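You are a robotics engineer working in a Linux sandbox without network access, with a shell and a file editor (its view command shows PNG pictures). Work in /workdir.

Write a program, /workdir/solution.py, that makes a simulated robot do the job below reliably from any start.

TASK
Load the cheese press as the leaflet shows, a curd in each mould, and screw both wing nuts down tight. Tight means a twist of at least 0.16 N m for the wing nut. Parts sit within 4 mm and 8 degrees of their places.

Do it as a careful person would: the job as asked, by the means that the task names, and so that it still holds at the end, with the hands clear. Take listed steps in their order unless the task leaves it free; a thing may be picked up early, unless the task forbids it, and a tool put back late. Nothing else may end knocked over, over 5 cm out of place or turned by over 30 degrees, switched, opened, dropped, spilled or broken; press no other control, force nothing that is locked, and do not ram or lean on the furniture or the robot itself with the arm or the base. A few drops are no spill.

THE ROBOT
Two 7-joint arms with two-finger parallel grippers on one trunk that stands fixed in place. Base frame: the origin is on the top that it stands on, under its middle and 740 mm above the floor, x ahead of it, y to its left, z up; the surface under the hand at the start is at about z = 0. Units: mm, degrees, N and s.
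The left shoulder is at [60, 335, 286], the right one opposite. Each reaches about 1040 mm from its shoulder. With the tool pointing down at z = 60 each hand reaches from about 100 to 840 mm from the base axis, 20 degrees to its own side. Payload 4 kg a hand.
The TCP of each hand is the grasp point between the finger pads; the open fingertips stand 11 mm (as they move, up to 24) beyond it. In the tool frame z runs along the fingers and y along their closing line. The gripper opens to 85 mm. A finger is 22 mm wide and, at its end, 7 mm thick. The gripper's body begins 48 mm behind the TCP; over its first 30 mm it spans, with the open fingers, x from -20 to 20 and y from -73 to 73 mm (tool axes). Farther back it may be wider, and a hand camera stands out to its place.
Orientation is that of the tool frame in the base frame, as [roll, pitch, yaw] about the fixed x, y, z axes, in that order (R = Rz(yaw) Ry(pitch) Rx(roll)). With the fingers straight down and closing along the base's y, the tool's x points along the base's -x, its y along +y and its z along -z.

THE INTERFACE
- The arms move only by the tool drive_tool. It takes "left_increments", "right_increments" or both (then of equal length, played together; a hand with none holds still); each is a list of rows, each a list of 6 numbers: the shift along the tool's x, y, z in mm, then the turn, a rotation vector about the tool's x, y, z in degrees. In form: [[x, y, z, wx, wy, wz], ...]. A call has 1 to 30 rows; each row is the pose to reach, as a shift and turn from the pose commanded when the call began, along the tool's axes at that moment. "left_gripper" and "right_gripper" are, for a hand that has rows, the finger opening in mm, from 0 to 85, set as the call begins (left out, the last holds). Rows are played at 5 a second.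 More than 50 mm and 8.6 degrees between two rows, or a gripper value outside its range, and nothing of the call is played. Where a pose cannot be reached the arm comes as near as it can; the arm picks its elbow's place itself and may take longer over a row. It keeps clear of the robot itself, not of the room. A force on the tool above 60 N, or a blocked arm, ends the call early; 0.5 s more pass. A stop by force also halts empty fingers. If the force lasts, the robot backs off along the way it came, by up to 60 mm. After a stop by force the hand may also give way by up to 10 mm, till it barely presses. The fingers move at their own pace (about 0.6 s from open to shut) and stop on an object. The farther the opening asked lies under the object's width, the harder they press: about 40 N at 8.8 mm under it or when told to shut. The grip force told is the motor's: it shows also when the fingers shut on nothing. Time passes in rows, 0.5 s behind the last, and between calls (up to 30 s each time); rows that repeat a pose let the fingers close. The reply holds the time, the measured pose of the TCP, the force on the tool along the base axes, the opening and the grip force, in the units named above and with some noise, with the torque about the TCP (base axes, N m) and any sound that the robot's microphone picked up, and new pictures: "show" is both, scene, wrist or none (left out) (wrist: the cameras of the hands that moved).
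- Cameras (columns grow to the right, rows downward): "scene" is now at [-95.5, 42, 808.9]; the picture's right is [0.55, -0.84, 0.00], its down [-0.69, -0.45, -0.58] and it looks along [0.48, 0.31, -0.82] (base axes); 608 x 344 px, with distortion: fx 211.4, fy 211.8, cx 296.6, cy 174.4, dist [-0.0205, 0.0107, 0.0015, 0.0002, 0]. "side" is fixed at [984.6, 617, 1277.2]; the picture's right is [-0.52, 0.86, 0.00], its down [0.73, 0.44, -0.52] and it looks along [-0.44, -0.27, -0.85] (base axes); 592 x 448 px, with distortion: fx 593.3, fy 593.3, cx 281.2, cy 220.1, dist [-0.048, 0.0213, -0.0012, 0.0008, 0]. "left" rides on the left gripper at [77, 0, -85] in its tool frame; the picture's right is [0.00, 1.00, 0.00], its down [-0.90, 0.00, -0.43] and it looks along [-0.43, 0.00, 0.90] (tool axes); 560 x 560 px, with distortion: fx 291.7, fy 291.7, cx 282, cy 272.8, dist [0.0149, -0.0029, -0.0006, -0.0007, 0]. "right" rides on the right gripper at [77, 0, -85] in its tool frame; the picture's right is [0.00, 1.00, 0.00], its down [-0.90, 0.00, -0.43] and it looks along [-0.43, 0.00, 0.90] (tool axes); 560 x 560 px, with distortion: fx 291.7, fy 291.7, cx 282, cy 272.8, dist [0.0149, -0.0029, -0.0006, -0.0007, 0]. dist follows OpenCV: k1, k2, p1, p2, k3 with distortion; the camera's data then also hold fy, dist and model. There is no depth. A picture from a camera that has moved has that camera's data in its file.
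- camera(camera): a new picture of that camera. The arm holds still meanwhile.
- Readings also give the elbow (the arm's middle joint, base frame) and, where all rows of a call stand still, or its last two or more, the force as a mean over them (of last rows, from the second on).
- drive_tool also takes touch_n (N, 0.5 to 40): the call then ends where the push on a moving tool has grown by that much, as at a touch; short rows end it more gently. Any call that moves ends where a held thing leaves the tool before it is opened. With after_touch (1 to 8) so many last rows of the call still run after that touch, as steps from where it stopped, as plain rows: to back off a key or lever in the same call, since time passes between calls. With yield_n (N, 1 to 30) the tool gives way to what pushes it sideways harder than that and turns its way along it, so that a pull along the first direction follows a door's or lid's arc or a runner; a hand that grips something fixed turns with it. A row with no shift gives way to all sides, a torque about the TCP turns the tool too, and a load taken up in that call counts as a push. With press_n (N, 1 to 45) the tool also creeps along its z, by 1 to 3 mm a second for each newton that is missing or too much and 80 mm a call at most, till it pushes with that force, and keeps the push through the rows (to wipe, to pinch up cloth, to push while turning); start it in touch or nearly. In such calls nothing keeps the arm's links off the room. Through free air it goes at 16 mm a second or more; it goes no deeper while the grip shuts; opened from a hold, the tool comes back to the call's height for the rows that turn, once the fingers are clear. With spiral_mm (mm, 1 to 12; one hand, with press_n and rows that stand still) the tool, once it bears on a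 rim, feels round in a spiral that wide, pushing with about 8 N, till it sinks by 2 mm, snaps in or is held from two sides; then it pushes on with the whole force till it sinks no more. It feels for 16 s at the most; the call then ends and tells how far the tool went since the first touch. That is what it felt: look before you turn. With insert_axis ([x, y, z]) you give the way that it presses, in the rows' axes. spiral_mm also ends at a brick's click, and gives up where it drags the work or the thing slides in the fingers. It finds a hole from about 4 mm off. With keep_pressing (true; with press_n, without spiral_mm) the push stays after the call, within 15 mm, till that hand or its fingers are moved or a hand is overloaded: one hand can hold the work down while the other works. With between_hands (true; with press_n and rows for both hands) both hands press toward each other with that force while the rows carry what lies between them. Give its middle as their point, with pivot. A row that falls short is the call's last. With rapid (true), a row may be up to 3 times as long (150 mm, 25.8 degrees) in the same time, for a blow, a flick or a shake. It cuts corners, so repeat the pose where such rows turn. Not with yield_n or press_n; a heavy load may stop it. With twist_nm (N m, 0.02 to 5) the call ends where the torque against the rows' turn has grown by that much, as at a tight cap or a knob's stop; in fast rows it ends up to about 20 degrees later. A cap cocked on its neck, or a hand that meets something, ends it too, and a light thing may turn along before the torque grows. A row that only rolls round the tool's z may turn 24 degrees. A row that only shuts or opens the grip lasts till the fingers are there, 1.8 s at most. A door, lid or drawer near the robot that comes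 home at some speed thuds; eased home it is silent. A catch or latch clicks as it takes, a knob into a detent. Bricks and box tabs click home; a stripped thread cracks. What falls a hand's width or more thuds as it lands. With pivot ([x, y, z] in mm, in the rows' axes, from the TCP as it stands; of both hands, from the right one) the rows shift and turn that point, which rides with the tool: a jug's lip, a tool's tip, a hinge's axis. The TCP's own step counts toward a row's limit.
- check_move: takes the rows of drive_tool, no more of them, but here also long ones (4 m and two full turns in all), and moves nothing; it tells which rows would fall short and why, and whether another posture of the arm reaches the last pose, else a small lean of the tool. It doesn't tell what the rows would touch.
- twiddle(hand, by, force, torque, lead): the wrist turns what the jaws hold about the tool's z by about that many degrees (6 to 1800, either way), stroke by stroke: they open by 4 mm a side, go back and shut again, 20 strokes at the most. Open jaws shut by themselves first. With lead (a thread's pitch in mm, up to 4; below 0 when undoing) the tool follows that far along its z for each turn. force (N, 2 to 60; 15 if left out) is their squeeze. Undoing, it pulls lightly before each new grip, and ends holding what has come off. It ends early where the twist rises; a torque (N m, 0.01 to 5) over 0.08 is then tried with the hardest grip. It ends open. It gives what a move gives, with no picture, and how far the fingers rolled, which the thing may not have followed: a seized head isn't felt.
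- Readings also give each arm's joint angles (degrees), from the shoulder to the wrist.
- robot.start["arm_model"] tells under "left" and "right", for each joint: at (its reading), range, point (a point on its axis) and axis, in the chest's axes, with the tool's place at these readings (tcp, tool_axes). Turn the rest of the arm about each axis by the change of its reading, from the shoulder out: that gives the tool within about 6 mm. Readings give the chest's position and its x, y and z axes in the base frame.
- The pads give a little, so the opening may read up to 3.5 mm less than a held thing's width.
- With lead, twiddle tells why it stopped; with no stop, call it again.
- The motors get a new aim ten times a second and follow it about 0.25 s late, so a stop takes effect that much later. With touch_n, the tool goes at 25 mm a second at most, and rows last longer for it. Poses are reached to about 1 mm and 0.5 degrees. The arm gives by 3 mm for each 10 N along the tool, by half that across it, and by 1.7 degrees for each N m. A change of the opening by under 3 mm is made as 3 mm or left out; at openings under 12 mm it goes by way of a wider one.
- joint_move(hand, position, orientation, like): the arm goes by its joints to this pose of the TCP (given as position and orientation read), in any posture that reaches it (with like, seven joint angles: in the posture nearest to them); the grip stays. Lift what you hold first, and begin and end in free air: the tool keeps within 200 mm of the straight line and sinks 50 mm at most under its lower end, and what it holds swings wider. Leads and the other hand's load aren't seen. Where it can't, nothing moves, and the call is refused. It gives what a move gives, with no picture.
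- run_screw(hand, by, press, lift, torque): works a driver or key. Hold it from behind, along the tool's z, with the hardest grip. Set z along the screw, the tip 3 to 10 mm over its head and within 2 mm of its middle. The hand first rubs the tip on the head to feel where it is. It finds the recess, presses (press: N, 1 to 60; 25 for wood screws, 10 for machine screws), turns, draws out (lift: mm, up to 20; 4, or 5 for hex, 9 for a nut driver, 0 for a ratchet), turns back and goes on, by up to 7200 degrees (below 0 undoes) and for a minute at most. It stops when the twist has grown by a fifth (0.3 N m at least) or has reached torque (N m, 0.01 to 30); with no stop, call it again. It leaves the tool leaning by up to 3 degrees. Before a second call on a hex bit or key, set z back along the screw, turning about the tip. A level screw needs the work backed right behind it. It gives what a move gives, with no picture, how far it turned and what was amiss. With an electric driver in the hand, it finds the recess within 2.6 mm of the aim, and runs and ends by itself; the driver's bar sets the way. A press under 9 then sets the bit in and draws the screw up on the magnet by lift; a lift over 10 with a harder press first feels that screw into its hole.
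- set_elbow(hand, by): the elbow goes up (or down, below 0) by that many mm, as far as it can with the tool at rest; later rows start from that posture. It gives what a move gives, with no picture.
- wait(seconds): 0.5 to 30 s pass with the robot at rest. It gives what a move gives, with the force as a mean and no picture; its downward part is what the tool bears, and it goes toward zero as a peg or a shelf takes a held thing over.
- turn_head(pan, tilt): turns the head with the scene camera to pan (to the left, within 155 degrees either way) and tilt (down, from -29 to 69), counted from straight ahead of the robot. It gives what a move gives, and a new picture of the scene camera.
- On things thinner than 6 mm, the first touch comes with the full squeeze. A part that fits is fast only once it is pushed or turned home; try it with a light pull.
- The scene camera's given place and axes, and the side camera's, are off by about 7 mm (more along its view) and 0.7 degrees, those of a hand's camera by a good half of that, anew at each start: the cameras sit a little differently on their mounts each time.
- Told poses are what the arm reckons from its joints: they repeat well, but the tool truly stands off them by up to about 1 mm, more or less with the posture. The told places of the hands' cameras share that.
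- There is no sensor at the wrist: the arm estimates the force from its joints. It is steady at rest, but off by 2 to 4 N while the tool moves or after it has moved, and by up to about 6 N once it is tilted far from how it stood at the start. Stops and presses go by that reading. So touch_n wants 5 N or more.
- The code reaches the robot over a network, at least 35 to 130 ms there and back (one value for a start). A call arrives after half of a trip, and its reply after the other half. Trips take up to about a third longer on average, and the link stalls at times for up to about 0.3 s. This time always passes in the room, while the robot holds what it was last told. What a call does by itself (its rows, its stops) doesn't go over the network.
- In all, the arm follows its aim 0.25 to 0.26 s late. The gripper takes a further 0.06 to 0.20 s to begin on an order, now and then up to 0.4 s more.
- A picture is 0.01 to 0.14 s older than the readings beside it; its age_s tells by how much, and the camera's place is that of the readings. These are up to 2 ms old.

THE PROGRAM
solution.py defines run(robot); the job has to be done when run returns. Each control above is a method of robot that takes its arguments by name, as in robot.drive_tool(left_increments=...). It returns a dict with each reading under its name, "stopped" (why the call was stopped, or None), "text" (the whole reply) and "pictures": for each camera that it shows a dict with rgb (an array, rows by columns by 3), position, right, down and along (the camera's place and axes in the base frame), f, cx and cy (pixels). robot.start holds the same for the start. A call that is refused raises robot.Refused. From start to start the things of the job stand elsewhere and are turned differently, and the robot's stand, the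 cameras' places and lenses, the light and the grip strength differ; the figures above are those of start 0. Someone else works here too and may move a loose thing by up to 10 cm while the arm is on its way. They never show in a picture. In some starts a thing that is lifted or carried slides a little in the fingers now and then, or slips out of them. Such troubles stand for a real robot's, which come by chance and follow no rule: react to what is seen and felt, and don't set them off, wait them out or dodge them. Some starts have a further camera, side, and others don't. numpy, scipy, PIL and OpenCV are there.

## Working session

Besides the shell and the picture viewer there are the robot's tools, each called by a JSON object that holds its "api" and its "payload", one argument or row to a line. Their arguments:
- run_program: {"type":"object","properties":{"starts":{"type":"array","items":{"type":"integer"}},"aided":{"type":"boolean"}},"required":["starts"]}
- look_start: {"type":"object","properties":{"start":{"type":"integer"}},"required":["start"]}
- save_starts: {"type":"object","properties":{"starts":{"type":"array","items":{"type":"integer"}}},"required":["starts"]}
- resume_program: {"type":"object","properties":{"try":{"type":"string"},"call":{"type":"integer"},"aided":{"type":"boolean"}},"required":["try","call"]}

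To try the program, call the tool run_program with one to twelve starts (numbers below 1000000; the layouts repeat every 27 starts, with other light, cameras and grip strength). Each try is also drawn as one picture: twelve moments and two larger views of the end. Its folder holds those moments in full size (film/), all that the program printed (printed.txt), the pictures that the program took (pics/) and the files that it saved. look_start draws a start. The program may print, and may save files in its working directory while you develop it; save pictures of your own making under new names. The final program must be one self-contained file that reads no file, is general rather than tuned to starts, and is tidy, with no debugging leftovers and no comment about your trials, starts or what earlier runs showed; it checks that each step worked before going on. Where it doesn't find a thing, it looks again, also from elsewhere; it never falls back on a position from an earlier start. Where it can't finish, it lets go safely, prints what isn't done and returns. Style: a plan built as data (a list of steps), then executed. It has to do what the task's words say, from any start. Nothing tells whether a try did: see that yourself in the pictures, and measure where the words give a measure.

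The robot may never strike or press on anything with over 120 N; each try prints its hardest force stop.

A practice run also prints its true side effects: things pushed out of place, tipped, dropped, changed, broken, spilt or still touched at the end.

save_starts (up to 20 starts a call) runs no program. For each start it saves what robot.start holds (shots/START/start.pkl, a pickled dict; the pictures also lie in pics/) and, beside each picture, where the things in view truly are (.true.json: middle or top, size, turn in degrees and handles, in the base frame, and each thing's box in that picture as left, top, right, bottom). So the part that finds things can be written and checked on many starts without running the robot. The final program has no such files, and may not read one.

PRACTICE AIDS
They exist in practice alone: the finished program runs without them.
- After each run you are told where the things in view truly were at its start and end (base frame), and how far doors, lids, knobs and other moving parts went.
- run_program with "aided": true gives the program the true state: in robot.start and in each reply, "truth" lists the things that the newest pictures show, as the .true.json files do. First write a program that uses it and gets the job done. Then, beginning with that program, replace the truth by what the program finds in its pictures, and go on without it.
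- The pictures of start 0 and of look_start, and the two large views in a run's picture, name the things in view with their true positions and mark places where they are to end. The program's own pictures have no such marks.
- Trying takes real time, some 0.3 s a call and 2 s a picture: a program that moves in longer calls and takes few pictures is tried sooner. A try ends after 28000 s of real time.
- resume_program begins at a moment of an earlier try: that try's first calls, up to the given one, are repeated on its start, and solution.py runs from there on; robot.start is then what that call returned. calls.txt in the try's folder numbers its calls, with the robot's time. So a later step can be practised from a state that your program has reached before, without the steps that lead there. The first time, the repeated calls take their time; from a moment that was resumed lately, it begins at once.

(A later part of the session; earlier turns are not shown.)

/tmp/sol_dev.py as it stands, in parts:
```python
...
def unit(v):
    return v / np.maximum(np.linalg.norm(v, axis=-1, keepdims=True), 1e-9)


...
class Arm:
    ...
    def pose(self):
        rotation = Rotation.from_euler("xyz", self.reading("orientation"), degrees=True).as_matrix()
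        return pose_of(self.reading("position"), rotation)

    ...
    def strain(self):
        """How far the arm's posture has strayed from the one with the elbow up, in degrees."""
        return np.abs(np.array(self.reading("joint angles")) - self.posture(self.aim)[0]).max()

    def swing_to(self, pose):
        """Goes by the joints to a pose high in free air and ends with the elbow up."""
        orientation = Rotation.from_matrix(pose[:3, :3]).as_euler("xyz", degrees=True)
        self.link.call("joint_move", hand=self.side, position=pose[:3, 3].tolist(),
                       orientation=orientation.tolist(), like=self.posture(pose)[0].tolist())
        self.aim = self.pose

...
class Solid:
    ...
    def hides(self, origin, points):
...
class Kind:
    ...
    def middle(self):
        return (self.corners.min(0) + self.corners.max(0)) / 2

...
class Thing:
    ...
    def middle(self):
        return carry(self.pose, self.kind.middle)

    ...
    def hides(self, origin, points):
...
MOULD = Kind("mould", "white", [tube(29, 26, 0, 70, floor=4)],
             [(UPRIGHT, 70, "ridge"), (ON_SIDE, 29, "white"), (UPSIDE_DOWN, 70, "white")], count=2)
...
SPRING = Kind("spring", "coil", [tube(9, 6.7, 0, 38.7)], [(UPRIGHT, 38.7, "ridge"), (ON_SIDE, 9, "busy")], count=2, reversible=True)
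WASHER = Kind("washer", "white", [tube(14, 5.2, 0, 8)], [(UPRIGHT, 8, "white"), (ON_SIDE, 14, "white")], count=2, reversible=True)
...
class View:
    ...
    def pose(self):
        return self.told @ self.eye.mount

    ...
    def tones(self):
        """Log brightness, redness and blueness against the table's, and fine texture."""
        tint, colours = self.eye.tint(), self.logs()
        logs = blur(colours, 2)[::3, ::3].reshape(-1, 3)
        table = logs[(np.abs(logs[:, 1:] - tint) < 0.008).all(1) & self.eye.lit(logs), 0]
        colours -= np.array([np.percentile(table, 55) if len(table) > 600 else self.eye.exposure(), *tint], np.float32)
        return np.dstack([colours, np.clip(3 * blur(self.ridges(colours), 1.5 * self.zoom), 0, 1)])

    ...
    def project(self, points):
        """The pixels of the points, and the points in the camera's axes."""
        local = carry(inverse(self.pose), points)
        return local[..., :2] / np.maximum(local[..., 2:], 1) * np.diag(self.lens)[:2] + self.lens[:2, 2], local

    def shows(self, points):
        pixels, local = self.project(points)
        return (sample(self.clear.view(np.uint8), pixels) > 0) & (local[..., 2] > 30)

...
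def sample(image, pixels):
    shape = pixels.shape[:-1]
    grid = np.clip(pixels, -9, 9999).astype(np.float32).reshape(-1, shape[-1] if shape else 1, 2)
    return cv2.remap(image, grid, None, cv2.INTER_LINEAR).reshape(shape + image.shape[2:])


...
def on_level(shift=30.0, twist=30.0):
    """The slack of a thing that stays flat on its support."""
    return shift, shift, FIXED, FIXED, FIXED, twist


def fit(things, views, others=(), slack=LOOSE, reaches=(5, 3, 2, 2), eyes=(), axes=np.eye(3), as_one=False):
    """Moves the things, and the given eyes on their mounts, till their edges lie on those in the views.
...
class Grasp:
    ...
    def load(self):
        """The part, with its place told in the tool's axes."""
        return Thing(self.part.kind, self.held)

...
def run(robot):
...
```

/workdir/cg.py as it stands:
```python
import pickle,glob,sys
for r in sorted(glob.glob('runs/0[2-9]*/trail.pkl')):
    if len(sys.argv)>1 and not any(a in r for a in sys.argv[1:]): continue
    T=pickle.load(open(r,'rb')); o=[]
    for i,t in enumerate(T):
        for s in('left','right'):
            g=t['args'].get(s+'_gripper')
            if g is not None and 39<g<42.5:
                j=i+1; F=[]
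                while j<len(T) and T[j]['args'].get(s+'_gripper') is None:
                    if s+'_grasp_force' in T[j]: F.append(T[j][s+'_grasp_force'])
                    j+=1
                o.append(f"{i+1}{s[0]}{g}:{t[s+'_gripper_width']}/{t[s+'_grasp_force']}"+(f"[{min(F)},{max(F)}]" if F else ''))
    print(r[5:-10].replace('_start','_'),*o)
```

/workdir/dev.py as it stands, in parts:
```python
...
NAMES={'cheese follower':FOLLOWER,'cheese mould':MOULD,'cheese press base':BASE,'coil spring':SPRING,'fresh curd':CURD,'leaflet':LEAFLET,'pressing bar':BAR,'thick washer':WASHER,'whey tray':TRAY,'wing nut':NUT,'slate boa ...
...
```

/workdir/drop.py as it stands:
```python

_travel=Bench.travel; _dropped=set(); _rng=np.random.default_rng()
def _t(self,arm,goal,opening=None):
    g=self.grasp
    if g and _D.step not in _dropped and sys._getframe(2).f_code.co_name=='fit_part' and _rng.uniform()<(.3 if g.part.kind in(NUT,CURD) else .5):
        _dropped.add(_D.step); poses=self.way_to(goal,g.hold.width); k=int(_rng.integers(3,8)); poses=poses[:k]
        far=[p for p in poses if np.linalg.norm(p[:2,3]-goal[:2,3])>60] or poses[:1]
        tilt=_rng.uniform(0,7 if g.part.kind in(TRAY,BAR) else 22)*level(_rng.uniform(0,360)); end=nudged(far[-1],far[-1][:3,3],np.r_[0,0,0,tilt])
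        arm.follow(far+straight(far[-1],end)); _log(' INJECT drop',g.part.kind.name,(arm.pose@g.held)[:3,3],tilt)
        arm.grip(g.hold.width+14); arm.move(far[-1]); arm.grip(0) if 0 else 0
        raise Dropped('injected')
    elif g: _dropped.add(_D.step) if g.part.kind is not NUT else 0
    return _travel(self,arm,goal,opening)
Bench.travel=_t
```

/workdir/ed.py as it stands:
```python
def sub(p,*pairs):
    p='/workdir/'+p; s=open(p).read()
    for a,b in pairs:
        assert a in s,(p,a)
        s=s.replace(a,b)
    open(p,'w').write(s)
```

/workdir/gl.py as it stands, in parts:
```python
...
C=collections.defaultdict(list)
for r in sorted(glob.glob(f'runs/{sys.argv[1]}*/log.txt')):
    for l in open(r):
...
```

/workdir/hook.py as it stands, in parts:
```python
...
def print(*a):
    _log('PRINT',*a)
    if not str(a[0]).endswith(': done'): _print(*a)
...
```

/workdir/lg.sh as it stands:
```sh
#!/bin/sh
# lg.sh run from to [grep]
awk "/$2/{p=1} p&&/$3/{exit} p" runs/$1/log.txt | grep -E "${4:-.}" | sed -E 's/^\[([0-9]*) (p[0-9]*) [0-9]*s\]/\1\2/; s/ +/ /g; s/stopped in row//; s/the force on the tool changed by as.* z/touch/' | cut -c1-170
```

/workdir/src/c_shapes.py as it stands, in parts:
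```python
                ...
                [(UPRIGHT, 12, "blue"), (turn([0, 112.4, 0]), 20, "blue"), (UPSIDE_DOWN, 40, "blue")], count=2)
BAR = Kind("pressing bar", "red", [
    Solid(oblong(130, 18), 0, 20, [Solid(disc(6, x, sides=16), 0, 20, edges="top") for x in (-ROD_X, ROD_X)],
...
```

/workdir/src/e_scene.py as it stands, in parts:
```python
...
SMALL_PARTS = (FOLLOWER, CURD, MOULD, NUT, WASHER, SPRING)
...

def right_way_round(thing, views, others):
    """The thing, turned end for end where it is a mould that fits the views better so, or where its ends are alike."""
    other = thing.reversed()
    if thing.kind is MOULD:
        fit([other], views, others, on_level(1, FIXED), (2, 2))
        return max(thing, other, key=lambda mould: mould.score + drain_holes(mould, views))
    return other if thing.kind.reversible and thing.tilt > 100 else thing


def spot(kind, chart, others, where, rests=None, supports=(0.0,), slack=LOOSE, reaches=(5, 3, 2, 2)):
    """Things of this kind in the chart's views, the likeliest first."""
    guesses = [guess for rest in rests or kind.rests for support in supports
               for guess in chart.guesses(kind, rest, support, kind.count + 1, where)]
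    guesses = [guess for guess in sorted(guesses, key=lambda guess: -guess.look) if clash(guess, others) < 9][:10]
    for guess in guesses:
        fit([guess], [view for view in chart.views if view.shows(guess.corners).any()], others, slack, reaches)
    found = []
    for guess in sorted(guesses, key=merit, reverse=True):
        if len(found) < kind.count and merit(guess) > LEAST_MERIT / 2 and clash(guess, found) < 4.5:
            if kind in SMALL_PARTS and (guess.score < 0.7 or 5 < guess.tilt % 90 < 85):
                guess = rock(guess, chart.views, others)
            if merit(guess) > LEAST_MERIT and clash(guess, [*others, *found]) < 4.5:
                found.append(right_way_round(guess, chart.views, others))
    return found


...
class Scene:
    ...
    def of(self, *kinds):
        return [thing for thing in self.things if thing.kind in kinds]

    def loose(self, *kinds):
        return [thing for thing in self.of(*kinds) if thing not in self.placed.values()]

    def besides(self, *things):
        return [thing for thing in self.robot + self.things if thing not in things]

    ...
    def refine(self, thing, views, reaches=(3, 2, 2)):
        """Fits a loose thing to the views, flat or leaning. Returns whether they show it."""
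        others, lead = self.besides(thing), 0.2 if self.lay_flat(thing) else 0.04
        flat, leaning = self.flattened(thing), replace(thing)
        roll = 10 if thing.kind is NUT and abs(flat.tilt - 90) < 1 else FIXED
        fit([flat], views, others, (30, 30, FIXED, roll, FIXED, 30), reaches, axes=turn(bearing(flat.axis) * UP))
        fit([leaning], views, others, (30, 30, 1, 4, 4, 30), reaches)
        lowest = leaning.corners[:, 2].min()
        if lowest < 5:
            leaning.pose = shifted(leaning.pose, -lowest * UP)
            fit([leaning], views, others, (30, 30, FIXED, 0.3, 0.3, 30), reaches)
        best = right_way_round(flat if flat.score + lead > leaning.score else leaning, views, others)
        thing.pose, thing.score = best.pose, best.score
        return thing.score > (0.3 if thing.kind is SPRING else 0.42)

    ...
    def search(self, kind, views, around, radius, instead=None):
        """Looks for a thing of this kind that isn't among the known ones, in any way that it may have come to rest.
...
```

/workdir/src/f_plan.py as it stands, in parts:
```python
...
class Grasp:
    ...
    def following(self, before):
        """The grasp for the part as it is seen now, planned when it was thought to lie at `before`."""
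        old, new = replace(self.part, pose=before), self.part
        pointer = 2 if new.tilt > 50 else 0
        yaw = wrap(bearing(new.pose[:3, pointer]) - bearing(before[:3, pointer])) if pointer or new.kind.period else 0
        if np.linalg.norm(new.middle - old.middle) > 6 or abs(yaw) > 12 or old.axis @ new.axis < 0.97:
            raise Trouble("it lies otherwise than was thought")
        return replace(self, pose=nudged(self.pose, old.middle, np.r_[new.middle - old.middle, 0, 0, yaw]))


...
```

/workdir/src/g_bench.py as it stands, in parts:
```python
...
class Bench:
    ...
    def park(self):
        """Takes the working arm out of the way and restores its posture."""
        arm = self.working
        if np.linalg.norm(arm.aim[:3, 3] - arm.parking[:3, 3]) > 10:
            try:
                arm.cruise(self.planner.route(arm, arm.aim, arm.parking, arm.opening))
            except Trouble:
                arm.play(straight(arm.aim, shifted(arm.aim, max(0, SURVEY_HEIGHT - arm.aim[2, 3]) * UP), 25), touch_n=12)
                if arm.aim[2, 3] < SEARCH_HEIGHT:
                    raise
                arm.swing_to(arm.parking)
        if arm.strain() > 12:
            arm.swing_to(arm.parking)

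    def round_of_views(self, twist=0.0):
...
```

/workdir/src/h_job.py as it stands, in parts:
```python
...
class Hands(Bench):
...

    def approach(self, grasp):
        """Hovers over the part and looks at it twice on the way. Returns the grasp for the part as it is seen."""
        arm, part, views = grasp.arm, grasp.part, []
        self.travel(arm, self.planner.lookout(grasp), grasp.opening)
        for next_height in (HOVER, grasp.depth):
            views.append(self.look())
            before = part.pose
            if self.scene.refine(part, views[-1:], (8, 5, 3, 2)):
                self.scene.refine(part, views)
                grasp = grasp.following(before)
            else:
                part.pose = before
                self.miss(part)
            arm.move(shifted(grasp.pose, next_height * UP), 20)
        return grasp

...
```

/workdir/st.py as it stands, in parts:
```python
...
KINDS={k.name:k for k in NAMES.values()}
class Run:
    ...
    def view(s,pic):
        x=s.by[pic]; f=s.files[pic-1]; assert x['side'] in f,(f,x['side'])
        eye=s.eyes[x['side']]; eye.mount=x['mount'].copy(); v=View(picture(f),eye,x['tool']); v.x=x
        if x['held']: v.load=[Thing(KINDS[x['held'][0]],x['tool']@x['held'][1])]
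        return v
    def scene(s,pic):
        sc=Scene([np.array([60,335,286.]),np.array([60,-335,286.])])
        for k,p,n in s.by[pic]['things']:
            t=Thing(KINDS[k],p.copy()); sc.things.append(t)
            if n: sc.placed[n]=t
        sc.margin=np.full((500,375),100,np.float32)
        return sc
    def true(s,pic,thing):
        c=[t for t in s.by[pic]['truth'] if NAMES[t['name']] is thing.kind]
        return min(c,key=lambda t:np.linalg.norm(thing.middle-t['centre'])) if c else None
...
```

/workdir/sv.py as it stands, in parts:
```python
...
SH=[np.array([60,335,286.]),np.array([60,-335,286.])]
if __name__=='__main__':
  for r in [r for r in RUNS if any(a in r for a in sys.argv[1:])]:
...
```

View /workdir/runs/040_start124/film.png

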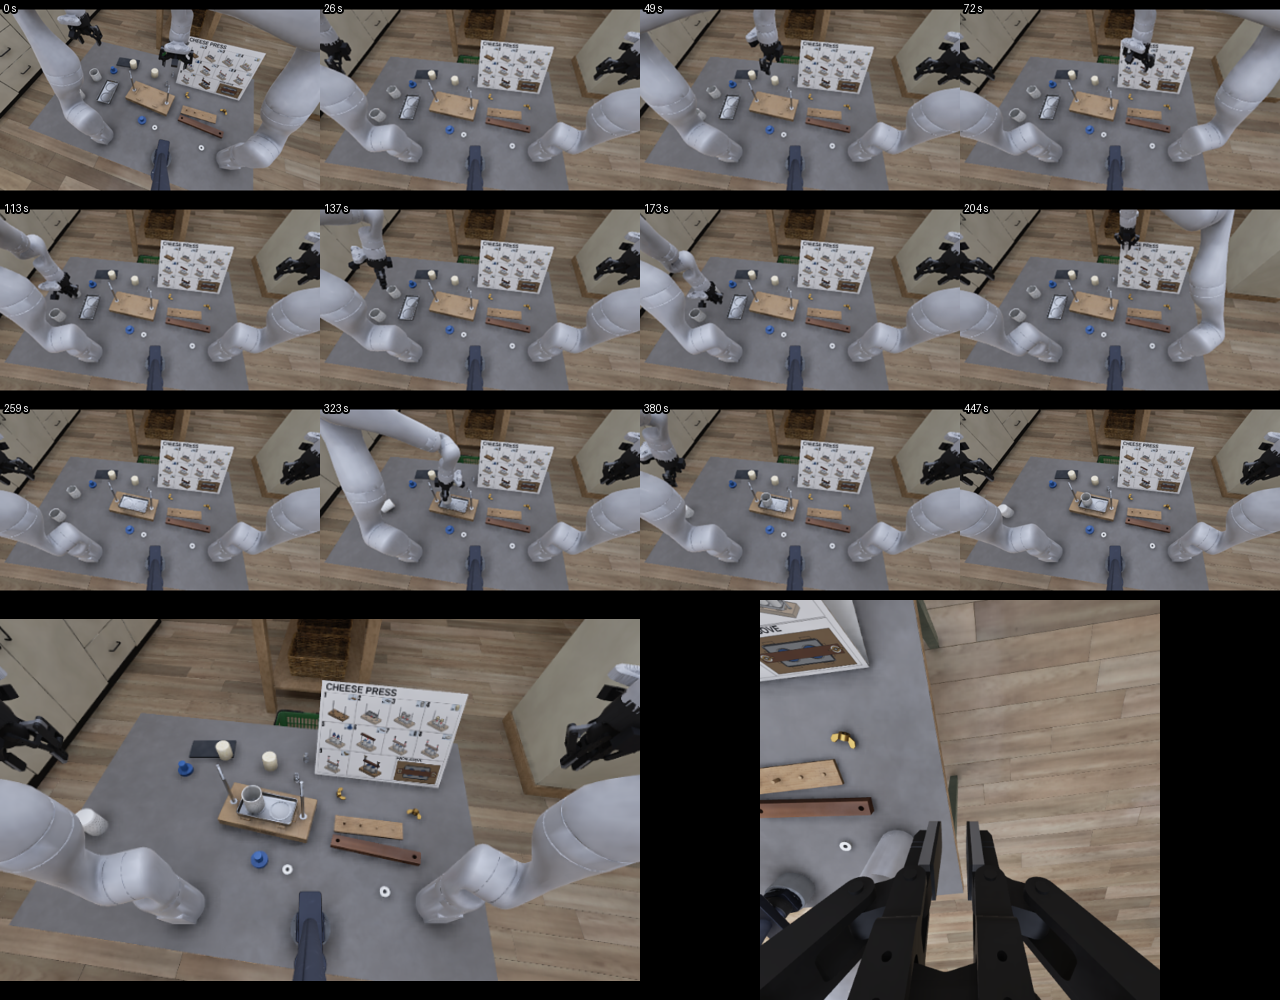

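```bash
cd /workdir && python3 cg.py 039 040 | cut -c1-200; python3 - <<'E'
import pickle,numpy as np
T=pickle.load(open('runs/040_start125/trail.pkl','rb'))
for a,b,s in((265,270,'left'),(306,320,'right'),(341,348,'right')):
  for i in range(a,b):
    t=T[i-1]
    if s+'_position' in t: print(i,t['name'][:5],t[s+'_position'][2],t[s+'_gripper_width'],t[s+'_grasp_force'],t[s+'_ft_force'],end=' | ')
  print()
T=pickle.load(open('runs/040_start121/trail.pkl','rb'))
for i in (584,585,586,587,588,589):
    t=T[i-1]; s='right'
    if s+'_position' in t: print(i,t['name'],t[s+'_position'],np.round(t[s+'_joint angles']).astype(int))
E
```

```text
039_101 142l41.7:43.2/2.7[2.1,3.4] 173l41.7:43.2/1.9[2.1,3.4]
039_108 243l41.7:43.2/2.9[2.4,3.2] 272l41.7:43.2/3.2[2.2,3.0]
039_109 201r41.7:42.2/3.7[3.4,4.1] 230r41.7:43.2/5.2[2.5,3.7]
039_110 146l41.7:42.7/2.6[2.6,3.4] 178l41.7:42.7/2.9[2.6,3.1]
039_111 149l41.7:43.2/2.8[2.4,3.3] 213r41.7:43.2/2.7[2.2,3.2]
039_113 191r41.7:38.0/12.0[1.1,2.0] 222r41.7:43.2/2.9[2.1,3.0]
039_115 151r41.7:42.9/3.2[2.5,3.4] 181r41.7:42.6/3.7[0.0,3.6] 215r41.7:44.1/8.8[1.4,2.5]
039_116 188r41.7:42.1/3.4[3.0,4.4] 219l41.7:42.5/3.2[3.1,3.7]
039_48 146l41.7:44.4/5.9[0.1,17.9] 180l41.7:41.2/5.0[4.7,5.9]
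039_98 217l41.7:42.3/3.1[2.4,3.4] 245l41.7:42.3/4.3[2.8,3.7]
040_109 282l41.7:42.2/3.5[2.7,4.0] 318r41.7:42.9/3.3[2.9,3.8] 1170l42.0:41.9/0.1[0.1,0.1] 1233l42.0:41.6/0.0[0.0,0.0]
040_117 257l41.7:42.5/3.9[3.3,4.4] 285l41.7:42.1/0.2[0.0,0.0] 318r41.7:42.1/3.1[2.8,4.4] 621r42.0:41.7/0.0[0.1,0.1]
040_118 256r41.7:41.2/5.5[4.9,5.5] 304l41.7:42.8/3.9[1.8,3.1] 347r41.7:44.5/0.9[1.7,2.7] 384l41.7:44.1/4.4[1.7,6.8] 1679l41.57696818207344:41.6/0.1[0.0,0.1]
040_119 280r41.7:44.4/0.5[0.0,3.1] 323l41.7:42.7/2.7[2.6,3.4] 382r41.7:43.2/2.7[0.5,3.0] 417r41.7:44.4/6.7[1.7,2.7] 725r42.0:42.0/0.1[0.0,0.0] 790r39.001130855852765:39.6/0.0[0.0,0.1]
040_120 202l41.7:42.8/3.3[2.7,3.5] 229l41.7:42.8/2.6[2.5,3.2]
040_121 180l41.7:43.2/2.5[2.1,3.2] 213l41.7:42.5/3.7[3.2,4.2]
040_122 154r41.7:43.2/2.4[2.1,2.8] 183r41.7:43.7/2.9[2.1,2.6] 209r41.7:43.7/2.0[1.5,2.9] 497r42.0:42.1/0.1[0.1,0.1]
040_123 283l41.7:40.7/4.8[4.3,5.2] 311l41.7:44.3/0.3[0.1,3.1] 599r42.0:42.1/0.1[0.0,0.0]
040_124
040_125 220l41.7:42.8/3.2[2.4,3.4] 266l41.7:42.8/3.8[2.6,3.7] 307r41.7:42.0/0.4[0.7,1.6] 342r41.7:36.0/14.5[0.6,1.6] 585r42.0:42.4/0.0[0.1,0.1] 650r42.0:42.4/0.2[0.0,0.0] 873r41.57696818207348:42.0/0.
265 drive 53.6 63.1 0.1 [-0.2, 1.1, 1.4] | 266 drive 61.4 42.8 3.8 [-0.4, 0.4, -1.7] | 267 wait 61.4 42.8 3.4 [-0.2, 0.4, -1.7] | 268 drive 61.9 42.8 2.9 [-0.4, 0.0, -1.7] | 269 wait 62.0 42.8 2.9 [-0.5, 0.0, -1.7] | 
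306 drive 35.8 63.1 0.1 [-0.2, 0.7, -0.3] | 307 drive 44.5 42.0 0.4 [-1.0, 0.8, 0.5] | 308 wait 44.5 42.4 1.2 [-0.8, 0.2, 0.1] | 309 drive 44.5 42.4 1.1 [-0.9, 0.1, 0.1] | 310 wait 44.5 42.4 1.2 [-0.8, 0.2, 0.0] | 311 drive 68.6 42.4 1.2 [0.0, 0.9, -1.2] | 312 wait 68.3 42.4 1.2 [-0.2, 1.1, -1.2] | 314 drive 102.3 42.0 1.6 [0.4, -0.8, -2.5] | 315 set_e 101.8 42.0 0.7 [1.1, -1.0, -2.1] | 316 drive 59.6 42.0 1.2 [-0.3, -2.8, -3.3] | 317 set_e 59.7 42.0 1.2 [-2.2, -2.7, -3.6] | 318 drive 35.6 42.4 1.1 [-1.9, -2.0, 0.3] | 319 drive 34.5 57.1 0.0 [-1.6, -1.6, -1.4] | 
341 drive 53.9 63.1 0.1 [-0.4, 0.1, -0.5] | 342 drive 62.8 36.0 14.5 [0.7, 0.1, -0.7] | 343 wait 62.7 42.4 0.6 [0.9, 0.2, -1.4] | 344 wait 62.7 42.4 0.9 [0.8, 0.0, -1.5] | 345 drive 62.8 42.4 1.1 [0.1, 0.1, -1.0] | 346 wait 62.8 42.4 1.0 [0.2, -0.2, -1.2] | 347 drive 87.5 42.4 0.6 [1.0, -0.5, -2.9] | 
584 drive_tool [506.0, 165.6, 80.7] [ 26  50 -16  99  78 -16 -40]
585 drive_tool [558.1, 53.3, 253.0] [  35   28   12   95  126  -37 -103]
586 drive_tool [582.3, -204.0, 281.9] [  26   19   30   98  144  -49 -119]
587 drive_tool [483.9, -426.5, 280.7] [  20   12   47  104  158  -58 -130]
588 drive_tool [278.9, -548.6, 349.5] [  50   10  110  101  170  -83 -134]
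589 joint_move [279.6, -549.2, 349.9] [-26  -1  19  99   0  82  30]
```

```bash
cd /workdir && ./lg.sh 040_start118 "INJECT drop press" "picked" "INJ|search|refine|plan" | cut -c1-150 | sed 's/np.float64//g; s/pressing //'; echo; ./lg.sh 040_start118 "fit the second spring" "first washer" "INJ|search|refine" | cut -c1-150| sed 's/np.float64//g'; echo;  ./lg.sh 040_start109 "INJECT drop spring" "first washer" "INJ|search|refine|PRINT" | cut -c1-150| sed 's/np.float64//g'
```

```text
592p91 INJECT drop bar [ 293. -540.9 66.9] [ 0.5 -0.3 0. ]
603p93 search bar 2 160 (array([ 301.3, -542.1, 15.1]), 4, (0.82), 0.8, 'err [0.3 0.9 0.1] ttilt 4 dyaw 0.2')
603p93 plan right [ 301.3 -542.1 15.1] tilt 4 hl [-100.8 -14. ] final hl [-76. -12.] 1.25
607p94 refine bar 0.76 [-0.2 0.5 2. ] tilt 1.88 err [0.1 1.4 2.1] ttilt 4 dyaw 0.3
609p95 refine bar 0.69 [ 0.9 3.8 -4.9] tilt 1.85 err [ 0.3 2.4 -1.2] ttilt 4 dyaw 0.2
609p95 plan right [ 301.1 -540.8 11.9] tilt 1 hl [-100.5 -12.9] final hl [-76. -12.] 1.19
614p96 refine bar 0.45 [ 1.4 8.1 -1.9] tilt 0.00 err [ 1.5 10.3 -5. ] ttilt 4 dyaw 0.6
614p96 plan right [ 302.5 -532.6 10. ] tilt 0 hl [-100.3 -12. ] final hl [-76. -12.] 1.42
619p97 refine bar 0.48 [-0.1 -0.2 0. ] tilt 0.00 err [ 1.4 10.2 -5. ] ttilt 4 dyaw 0.6
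621p98 refine bar 0.41 [0.7 5.1 0. ] tilt 0.00 err [ 2.2 15.3 -5. ] ttilt 4 dyaw 0.8
635p101 search bar 3 160 (array([ 301.4, -542.1, 14.2]), 6, (0.81), (0.84), 'err [ 0.4 0.9 -0.8] ttilt 4 dyaw 0.2')
635p101 plan right [ 301.4 -542.1 14.2] tilt 6 hl [-100.8 -13.6] final hl [-76. -12.] 1.53
639p102 refine bar 0.60 [ 0.2 3.5 -1.1] tilt 4.03 err [ 0.6 4.4 -2. ] ttilt 4 dyaw 0.2
639p102 plan right [ 301. -536.2 11.3] tilt 1 hl [-100.9 -12.6] final hl [-76. -12.] 1.26
642p103 refine bar 0.49 [ 0.7 3.6 -1.3] tilt 0.00 err [ 0.8 10.5 -5. ] ttilt 4 dyaw 0.2
642p103 plan right [ 301.3 -540.5 19.4] tilt 4 hl [-100.9 -15.9] final hl [-76. -12.] 1.08
645p104 refine bar 0.67 [0.6 2.9 0.9] tilt 1.69 err [0.9 5.4 5.3] ttilt 4 dyaw 0.2
647p105 refine bar 0.65 [-0.7 -2.8 -5.7] tilt 2.13 err [0.1 2. 0.1] ttilt 4 dyaw 0.2
647p105 plan right [ 301.1 -540.6 12.6] tilt 1 hl [-100.6 -13.2] final hl [-76. -12.] 1.16
650p106 refine bar 0.59 [ 1.3 7.4 -0.6] tilt 1.79 err [ 1.4 9.8 -3. ] ttilt 4 dyaw 0.4
650p106 plan right [ 302.5 -532.8 10. ] tilt 0 hl [-100.3 -12. ] final hl [-76. -12.] 1.42
653p107 refine bar 0.46 [-0.1 -0.2 0. ] tilt 0.00 err [ 1.4 10. -5. ] ttilt 4 dyaw 0.7
655p108 refine bar 0.38 [0.9 5.8 0. ] tilt 0.00 err [ 2.3 15.6 -5. ] ttilt 4 dyaw 0.9
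667p111 search bar 3 160 (array([ 301.5, -542. , 15.1]), 5, (0.81), (0.84), 'err [0.5 1. 0.1] ttilt 4 dyaw 0.2')
667p111 plan right [ 301.5 -542. 15.1] tilt 5 hl [-100.8 -13.6] final hl [-76. -12.] 1.51
671p112 refine bar 0.76 [-0. 2.2 -1.3] tilt 4.64 err [ 0.5 3.2 -1.2] ttilt 4 dyaw 0.2
673p113 refine bar 0.55 [ 1.4 3.4 -0.6] tilt 1.28 err [ 0.9 6.2 -2.3] ttilt 4 dyaw 0.4

842p142 refine spring 0.40 [ 2.2 0.5 -0. ] tilt 90.00 err [0.8 1.2 0. ] ttilt 90
844p143 refine spring 0.46 [ 0.1 -0.1 0. ] tilt 90.00 err [1.2 1.1 0. ] ttilt 90
852p143 INJECT drop spring [ 376.1 -412.7 59.8] [ 5.2 -1.9 0. ]
863p145 search spring 2 160 (array([ 378.6, -435.3, 18.3]), 93, (0.52), (0.67), 'err [4.6 1.7 1.3] ttilt 90')
878p150 search spring 7 330 (array([ 378.8, -435.2, 18. ]), 87, (0.47), (0.73), 'err [4.8 1.8 1. ] ttilt 90')
882p151 refine spring 0.28 [-0.4 -0.1 0. ] tilt 90.00 err [4.4 1.7 0. ] ttilt 90
893p153 search spring 2 160 (array([ 372.1, -455.9, 2.6]), 93, (0.66), (0.31), 'err [ -1.9 -18.9 -14.4] ttilt 90')
908p158 search spring 7 330 (array([ 179.3, -328.1, 19.9]), 57, (0.42), (0.48), 'err [-194.7 108.9 2.9] ttilt 90')
957p180 search spring 29 900 (array([ 176.7, -327.2, 13.3]), 64, (0.45), (0.55), 'err [-197.3 109.8 -3.7] ttilt 90')
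980p189 search spring 38 900 (array([ 176.8, -327.1, 13.2]), 64, (0.48), (0.59), 'err [-197.2 109.9 -3.8] ttilt 90')
984p190 refine spring 0.19 [ 0.8 -1.8 3.8] tilt 90.00 err [-196.4 108.1 0. ] ttilt 90
991p192 search spring 2 160 (array([ 320. , -232.9, 56.2]), 95, (0.59), (0.35), 'err [ -35. 30.1 -124.8] ttilt 180')
1018p197 search spring 7 330 (array([ 459.4, -358.2, 15.2]), 55, (0.45), (0.44), 'err [85.4 78.8 -1.8] ttilt 90')
1068p219 search spring 29 900 (array([ 182.9, -334.7, 11.5]), 61, (0.32), (0.58), 'err [-191.1 102.3 -5.5] ttilt 90')
1091p228 search spring 38 900 (array([ 183. , -334.6, 11.6]), 62, (0.35), (0.6), 'err [-191. 102.4 -5.4] ttilt 90')
1099p229 refine spring 0.26 [-1.7 -0.9 -2.6] tilt 90.00 err [-192.7 101.5 -8. ] ttilt 90
1113p231 search spring 2 160 (array([ 320.2, -231.8, 50.4]), 82, (0.51), (0.43), 'err [ -34.8 31.2 -130.6] ttilt 180')
1137p236 search spring 7 330 (array([ 376.1, -435.3, 17.7]), 87, (0.41), (0.43), 'err [2.1 1.7 0.7] ttilt 90')
1186p258 search spring 29 900 (array([ 453.1, -365.2, 9.9]), 67, (0.37), (0.53), 'err [79.1 71.8 -7.1] ttilt 90')
1209p267 search spring 38 900 (array([ 453.1, -365.2, 9.9]), 67, (0.35), (0.53), 'err [79.1 71.8 -7.1] ttilt 90')
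1213p268 refine spring 0.22 [ 0.3 -6.6 6.3] tilt 65.73 err [79.4 65.2 -0.8] ttilt 90
1221p270 search spring 2 160 (array([ 455.7, -353.9, 37.8]), 92, (0.42), (0.48), 'err [81.7 83.1 20.8] ttilt 90')
1236p275 search spring 7 330 (array([ 375.8, -437.3, 17.8]), 97, (0.5), (0.46), 'err [ 1.8 -0.3 0.8] ttilt 90')
1285p297 search spring 29 900 (array([ 376.8, -437.6, 18.7]), 99, (0.44), (0.44), 'err [ 2.8 -0.6 1.7] ttilt 90')
1307p306 search spring 38 900 (array([ 374.9, -435.2, 17.4]), 90, (0.42), (0.44), 'err [0.9 1.8 0.4] ttilt 90')
1310p307 refine spring 0.51 [-1.3 -0.7 -0. ] tilt 90.00 err [-0.3 1. 0. ] ttilt 90
1312p308 refine spring 0.50 [ 0.1 -0.3 -0. ] tilt 90.00 err [-0.4 0.9 0. ] ttilt 90
1335p309 refine spring 0.32 [ 0.1 -0.6 -0.2] tilt 90.00 err [-1.5 0.2 0. ] ttilt 90
1337p310 refine spring 0.41 [ 0.3 -0.1 -0. ] tilt 90.00 err [-1.1 -0.2 0. ] ttilt 90

487p84 INJECT drop spring [ 344. -266.1 145.4] [ 7.2 -7.9 0. ]
489p84 PRINT fit the first spring: injected
504p87 search spring 3 160 (array([ 387.7, -181.9, 11.5]), 97, (0.61), 0.56, 'err [0.7 1.1 2.5] ttilt 90')
521p92 search spring 8 330 (array([ 387.5, -182.4, 14.5]), 97, (0.62), 0.66, 'err [0.5 0.6 5.5] ttilt 90')
530p93 refine spring 0.29 [ 0.7 -1.1 -0. ] tilt 90.00 err [-1.5 -0. 0. ] ttilt 90
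530p93 PRINT fit the first spring: the spring is not where it was
541p95 search spring 2 160 (array([ 278.5, -526.5, 11.1]), 89, (0.52), (0.41), 'err [ 2.5 -1.5 2.1] ttilt 90')
560p100 search spring 7 330 (array([ 330.5, -182.9, 92.4]), 92, (0.66), (0.36), 'err [-56.5 0.1 83.4] ttilt 90')
610p123 search spring 30 900 (array([ 155.8, -258.3, 11.9]), 65, (0.46), (0.53), 'err [-231.2 -75.3 2.9] ttilt 90')
632p132 search spring 39 900 (array([ 144.1, -191.3, 16.8]), 55, (0.39), (0.56), 'err [-242.9 -8.3 7.8] ttilt 90')
639p133 refine spring 0.38 [-0.5 0.6 4.1] tilt 37.48 err [-243.4 -7.6 11.8] ttilt 90
639p133 PRINT fit the first spring: it lies otherwise than was thought
642p134 refine spring 0.39 [ 0.6 -2.9 0.2] tilt 32.73 err [-242.9 -10.4 12.2] ttilt 90
644p135 refine spring 0.36 [-2.1 0.2 0. ] tilt 29.71 err [-245.2 -10.3 12.3] ttilt 90
653p135 PRINT fit the first spring: the fingers did not get hold of it
661p137 search spring 2 160 (array([ 162.1, -262.9, 7.8]), 83, (0.52), (0.5), 'err [-224.9 -79.9 -1.2] ttilt 90')
677p142 search spring 7 330 (array([ 149.8, -189. , 28.6]), 71, (0.39), (0.49), 'err [-237.2 -6. 19.6] ttilt 90')
731p165 search spring 30 900 (array([ 142.4, -189. , 12.9]), 60, (0.39), (0.52), 'err [-244.6 -6. 3.9] ttilt 90')
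753p174 search spring 39 900 (array([ 142.5, -189.3, 12.3]), 63, (0.4), (0.55), 'err [-244.5 -6.3 3.3] ttilt 90')
757p175 refine spring 0.23 [-1.1 -0.9 -3.3] tilt 90.00 err [-245.6 -7.3 0. ] ttilt 90
757p175 PRINT fit the first spring: the spring is not where it was
781p178 search spring 3 160 (array([ 273.1, -145.6, 54.8]), 96, (0.45), (0.38), 'err [-113.9 37.4 45.8] ttilt 90')
804p183 search spring 8 330 (array([ 281.3, -517.8, 11.4]), 74, (0.39), (0.46), 'err [5.3 7.2 2.4] ttilt 90')
858p206 search spring 31 900 (array([ 276.6, -527.7, 15.7]), 66, (0.46), (0.69), 'err [ 0.6 -2.7 6.7] ttilt 90')
863p207 refine spring 0.44 [ 0.6 0.8 -0. ] tilt 90.00 err [ 1.1 -2. 0. ] ttilt 90
865p208 refine spring 0.44 [-1. 0.6 -0. ] tilt 90.00 err [ 0.1 -1.7 0. ] ttilt 90
890p211 refine spring 0.59 [-0.7 -0.9 -2.5] tilt 98.97 err [-0.1 -0.4 2.9] ttilt 90
892p212 refine spring 0.43 [-0.6 -0.3 -2.6] tilt 90.00 err [-0.3 -1.1 0. ] ttilt 90
898p212 PRINT fit the second spring: the fingers did not get hold of it
910p215 search spring 3 160 (array([ 387.2, -182.3, 8.6]), 95, (0.62), (0.4), 'err [ 0.2 0.7 -0.4] ttilt 90')
925p220 search spring 8 330 (array([ 387.2, -181.9, 9.3]), 95, (0.54), (0.41), 'err [0.2 1.1 0.3] ttilt 90')
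977p243 search spring 31 900 (array([ 386.8, -182.4, 10.3]), 94, (0.55), (0.42), 'err [-0.2 0.6 1.3] ttilt 90')
999p252 search spring 40 900 (array([ 386.9, -182.5, 9.8]), 93, (0.57), (0.41), 'err [-0.1 0.5 0.8] ttilt 90')
1005p253 refine spring 0.54 [-0.2 -0.3 -0. ] tilt 90.00 err [-0.2 0.3 0. ] ttilt 90
1007p254 refine spring 0.51 [-0.1 -0.5 0. ] tilt 90.00 err [-0.5 -0.3 0. ] ttilt 90
1017p254 INJECT drop spring [ 418.9 -151.4 49.9] [-5.7 0.4 0. ]
1019p254 PRINT fit the second spring: injected
1036p257 search spring 3 160 (array([ 467.8, -167.9, 9.5]), 86, (0.51), (0.72), 'err [ 0.8 -1.9 0.5] ttilt 90')
1044p258 refine spring 0.25 [ 1.4 0.5 -0. ] tilt 90.00 err [ 2.2 -1.4 0. ] ttilt 90
1044p258 PRINT fit the second spring: the spring is not where it was
1053p260 search spring 2 160 (array([ 469.7, -163.4, 4. ]), 71, (0.59), (0.43), 'err [ 2.7 2.6 -5. ] ttilt 90')
1069p265 search spring 7 330 (array([ 465.4, -164.6, 11.1]), 92, (0.59), (0.47), 'err [-1.6 1.4 2.1] ttilt 90')
1123p288 search spring 30 900 (array([ 465.5, -165.1, 10.1]), 92, (0.55), (0.46), 'err [-1.5 0.9 1.1] ttilt 90')
1129p289 refine spring 0.44 [-0.1 0.7 -0. ] tilt 90.00 err [-1.5 1.6 0. ] ttilt 90
1131p290 refine spring 0.54 [0.5 0.1 0. ] tilt 90.00 err [-1. 1.7 0. ] ttilt 90
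```

```bash
cd /workdir && python3 - <<'E'
from ed import sub
sub('src/f_plan.py',("pointer = 2 if new.tilt > 50 else 0","pointer = 2 if 50 < new.tilt < 150 else 0"))
sub('src/e_scene.py',("""        fit([leaning], views, others, (30, 30, 1, 4, 4, 30), reaches)
""","""        fit([leaning], views, others, (30, 30, 1, 4, 4, 30) if thing.kind in SMALL_PARTS else on_level(), reaches)
"""),("        if lowest < 5:\n","        if lowest < 5 and thing.kind in SMALL_PARTS:\n"))
sub('src/g_bench.py',("""        if arm.strain() > 12:
            arm.swing_to(arm.parking)
""","""        for _ in range(6 * (arm.strain() > 12)):
            with suppress(Trouble):
                return arm.swing_to(arm.parking)
"""))
sub('drop.py',("far=[p for p in poses if np.linalg.norm(p[:2,3]-goal[:2,3])>60] or poses[:1]","far=poses"))
E
cat > tsp.py <<'E'
from st import *
ims=[]
for run,pics,c in(('040_start109',(85,86,87,93,258),None),('040_start118',(144,145,151,190,307),None)):
    R=Run(run)
    for p in pics:
        v=R.view(p); c={258:[467,-166,9],190:[180,-329,5]}.get(p,[387,-183,9] if '109' in run else [374,-437,17]); c=np.array(c,float)
        uv,l=v.project(c); h=int(45*v.lens[0,0]/l[2])
        a=cv2.getRectSubPix(v.rgb[...,::-1].copy(),(2*h,2*h),tuple(map(float,uv))); b=cv2.getRectSubPix((v.tones[...,3]*255).astype(np.uint8),(2*h,2*h),tuple(map(float,uv)))
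        ims.append(np.vstack([cv2.resize(a,(170,170),interpolation=cv2.INTER_CUBIC),cv2.resize(np.dstack([b]*3),(170,170))]))
cv2.imwrite('v/a.png',np.hstack(ims))
E
python3 tsp.py
```

```text
(no output)
```

View /workdir/v/a.png

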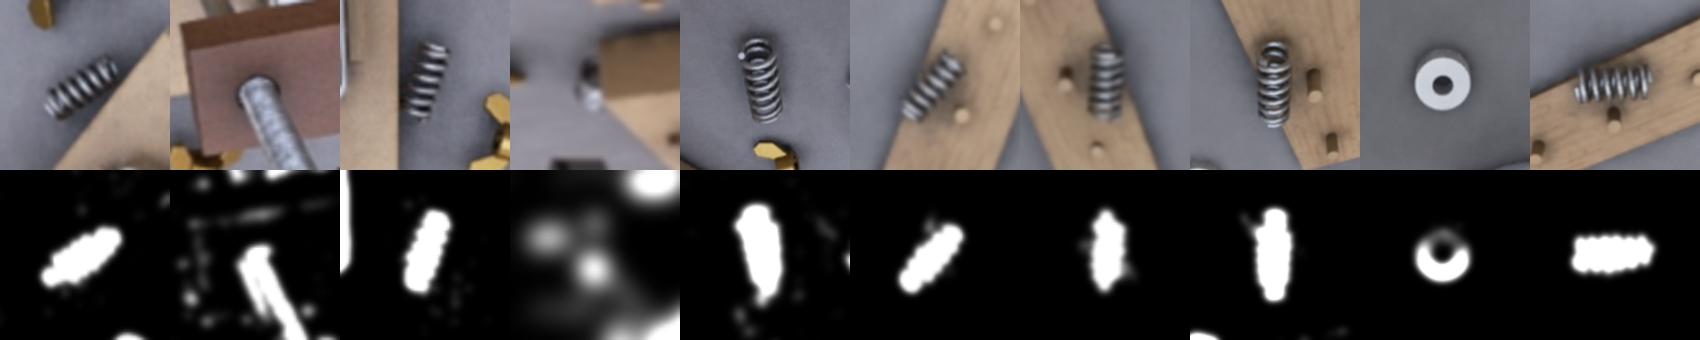

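```bash
cd /workdir && python3 - <<'E'
from ed import sub
sub('src/e_scene.py',
("def right_way_round(thing",
'''def coils(spring, views, others):
    """How well fine texture fills the spring's outline in the views and leaves the strips beside it bare."""
    along, across = (grid.ravel() for grid in np.meshgrid(np.linspace(-16, 16, 7), (-16, -5, 0, 5, 16)))
    sums, counts, beside = np.zeros(2), np.ones(2), (np.abs(across) > 9).astype(int)
    for view in views:
        origin = view.pose[:3, 3]
        points = spring.middle + np.c_[along, across] @ [spring.axis, unit(np.cross(spring.axis, origin - spring.middle))]
        weight = view.shows(points) * (300 / np.linalg.norm(origin - spring.middle)) ** 4
        for other in others:
            weight *= ~other.hides(origin, points)
        sums += np.bincount(beside, weight * sample(view.tones, view.project(points)[0])[:, 3])
        counts += np.bincount(beside, weight)
    return sums / counts @ [1, -1]


def right_way_round(thing'''),
("""others, slack, reaches)
    found = []
""","""others, slack, reaches)
        if kind is SPRING:
            guess.look = coils(guess, chart.views, others)
    found = []
"""),
("""        return thing.score > (0.3 if thing.kind is SPRING else 0.42)""",
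"""        return coils(thing, views, others) > 0.5 if thing.kind is SPRING else thing.score > 0.42"""))
E
cat > tsp2.py <<'E'
from st import *
import re
# replay of recorded spring searches
def replay(run,kindname='spring',maxv=10):
    R=Run(run); kind=KINDS[kindname]; prev=None
    for l in open(R.run+'/log.txt'):
        m=re.match(r'\[\d+ p(\d+) \d+s\]  search '+kindname+r' (\d+) (\d+)',l)
        if not m: continue
        p,n,rad=map(int,m.groups())
        if n>maxv: continue
        V=[R.view(q) for q in range(p-n+1,p+1)]; sc=R.scene(p)
        T={tuple(t['centre']) for q in range(p-n+1,p+1) for t in R.by[q]['truth'] if NAMES[t['name']] is kind and t['centre'][2]<150}
        v=V[0]; o,d=v.pose[:3,3],v.pose[:3,2]; around=o-d*o[2]/d[2]
        L=sc.loose(kind); inst=min(L,key=lambda t:np.linalg.norm(t.middle-around)) if len(sc.of(kind))==kind.count else None
        got=[]; sp=S.spot
        def spy(*a,**k): r=sp(*a,**k); got.extend(r); return r
        S.spot=spy; sc.search(kind,V,around,rad,inst); S.spot=sp
        print(run[9:],p,n,*[f"{'T' if any(np.linalg.norm(t.middle-c)<8 for c in T) else 'g'}{t.tilt:.0f}:{t.score:.2f}*{t.look:.2f}" for t in sorted(got,key=merit,reverse=True)],flush=True)
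if __name__=='__main__':
    for r in sys.argv[1:]: replay(r)
E
(python3 tsp2.py 040_start109 040_start120 040_start121 040_start122 039_start111 > /tmp/a1 2>&1 & sleep 2; python3 tsp2.py 040_start118 040_start119 040_start123 040_start125 040_start117 > /tmp/a2 2>&1; wait); cat /tmp/a1 /tmp/a2
```

```text
109 87 3 T97:0.65*0.89 g63:0.43*0.60
109 92 8 T97:0.62*0.89 g75:0.33*0.69 g83:0.34*0.61
109 95 2 T89:0.52*0.92 g85:0.41*0.51
109 100 7 T90:0.49*0.95 g94:0.67*0.45 g87:0.43*0.54 g18:0.38*0.58
109 137 2 g29:0.49*0.66 g73:0.41*0.58 g83:0.48*0.49 g90:0.35*0.51
109 142 7 g55:0.48*0.76 g70:0.40*0.51 g70:0.42*0.43 g94:0.38*0.47
109 178 3 g95:0.47*0.56 g98:0.24*0.81 g57:0.32*0.55
109 183 8 T90:0.40*0.75 g96:0.46*0.46 g75:0.27*0.72
109 215 3 T96:0.61*0.89 g73:0.31*0.56 g95:0.31*0.56
109 220 8 T95:0.57*0.86 g77:0.42*0.54 g80:0.45*0.44
109 257 3 T87:0.51*0.90 g4:0.77*0.43 g76:0.39*0.67 g99:0.42*0.43
109 260 2 T75:0.59*0.94 g96:0.54*0.49 g83:0.33*0.58 g98:0.44*0.41
109 265 7 T92:0.60*0.92 g66:0.41*0.47 g97:0.28*0.64
120 84 3 T84:0.55*0.92 g90:0.58*0.44 g77:0.48*0.42 g88:0.29*0.64
121 77 3 T79:0.60*0.93 g46:0.45*0.69 g84:0.70*0.32 g79:0.38*0.51
122 68 3 T90:0.58*0.94
111 69 2 T3:0.89*0.69 g83:0.50*0.54
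118 122 2 T92:0.53*0.90 g94:0.36*0.71 g97:0.44*0.53
118 127 7 T84:0.44*0.90 g80:0.49*0.44 g89:0.33*0.62
118 132 3 T86:0.46*0.92 g79:0.49*0.44
118 137 8 T75:0.43*0.94 g80:0.60*0.35 g89:0.74*0.26
118 145 2 T93:0.50*0.86 g65:0.51*0.42
118 150 7 T87:0.46*0.92 g75:0.35*0.73 g63:0.36*0.58 g65:0.38*0.54
118 153 2 g14:0.59*0.94 g72:0.54*0.37 g65:0.50*0.37
118 158 7 T67:0.46*0.91 g64:0.50*0.48 g90:0.48*0.39 g61:0.34*0.54
118 192 2 g73:0.38*0.56 g83:0.44*0.41 g81:0.31*0.55
118 197 7 T94:0.38*0.89 g85:0.34*0.60 g92:0.51*0.37 g57:0.31*0.59
118 231 2 g71:0.54*0.48 g98:0.38*0.55
118 236 7 T85:0.41*0.90 g88:0.39*0.67 g64:0.32*0.56
118 270 2 g22:0.55*0.82 g74:0.33*0.72 g91:0.41*0.56 g78:0.49*0.36
118 275 7 T84:0.46*0.90 g90:0.36*0.65 g95:0.31*0.64
119 92 3 T86:0.55*0.86 g91:0.40*0.69 g74:0.72*0.37
119 100 2 T91:0.62*0.91 g32:0.53*0.84 g23:0.55*0.80 g18:0.38*0.52
123 82 3 T93:0.67*0.94 g91:0.51*0.49 g83:0.38*0.61 g77:0.35*0.53
125 84 2 T2:0.94*0.75 g85:0.50*0.59 g79:0.37*0.75 g87:0.43*0.61
117 90 3 T92:0.54*0.87 g74:0.47*0.38 g96:0.46*0.37
```

```bash
cd /workdir && python3 - <<'E'
from ed import sub
sub('src/e_scene.py',
("""        for other in others:
            weight *= ~other.hides(origin, points)
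""","""        for other in others:        # some things show such texture themselves, also from behind the spring
            weight *= ~other.hides(origin, points + (other.kind in (MOULD, SPRING, WASHER)) * (points - origin))
"""))
E
cat > tsp3.py <<'E'
from st import *
out=[]
for r in sys.argv[1:]:
    R=Run(r.rstrip('/'))
    for x in R.S:
        if x['by'][0]=='approach' and 'spring' in (x['step'] or ''):
            v=R.view(x['pic']); sc=R.scene(x['pic']); t=min(sc.loose(SPRING),key=lambda t:np.linalg.norm(t.middle[:2]-x['tool'][:2,3]))
            sc.refine(t,[v],(8,5,3,2)); tr=R.true(x['pic'],t); e=np.linalg.norm(t.middle-tr['centre']) if tr else 99
            print(r[5:].replace('_start','_'),x['pic'],round(t.tilt),round(t.score,2),round(coils(t,[v],sc.besides(t)),2),round(e,1),flush=True)
E
(python3 tsp3.py runs/03[278]* > /tmp/a1 2>&1 & sleep 2; python3 tsp3.py runs/039* runs/040* > /tmp/a2 2>&1; wait); cat /tmp/a1 /tmp/a2 > /tmp/a; wc -l /tmp/a; echo low true; awk '$6<6' /tmp/a | sort -k5 -n | head -14 | tr '\n' '|'; echo; echo false; awk '$6>=6' /tmp/a | sort -k5 -nr | head -14| tr '\n' '|'
```

```text
216 /tmp/a
low true
037_92 56 0 0.89 0.28 1.2|032_73 56 0 0.87 0.29 0.8|037_92 55 0 0.9 0.3 1.1|040_119 93 0 0.91 0.46 0.8|039_116 62 0 0.9 0.47 1.2|037_59 59 0 0.9 0.54 0.8|037_59 60 0 0.84 0.54 1.0|039_116 63 0 0.83 0.54 1.1|040_125 81 0 0.9 0.55 0.9|040_125 85 0 0.9 0.55 0.9|032_73 55 0 0.9 0.56 1.0|040_125 86 0 0.86 0.57 1.0|039_98 71 0 0.86 0.58 0.8|040_119 94 0 0.89 0.58 0.8|
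false
040_109 135 30 0.36 0.59 245.7|040_118 229 90 0.26 0.23 217.9|040_109 175 90 0.23 0.17 245.7|040_118 190 90 0.19 0.15 224.2|040_109 133 37 0.38 0.12 243.8|040_118 268 66 0.22 0.08 102.3|040_118 120 0 0.02 0.0 32.9|040_117 87 0 0.02 -0.0 33.7|040_109 134 33 0.39 -0.01 243.4|
```

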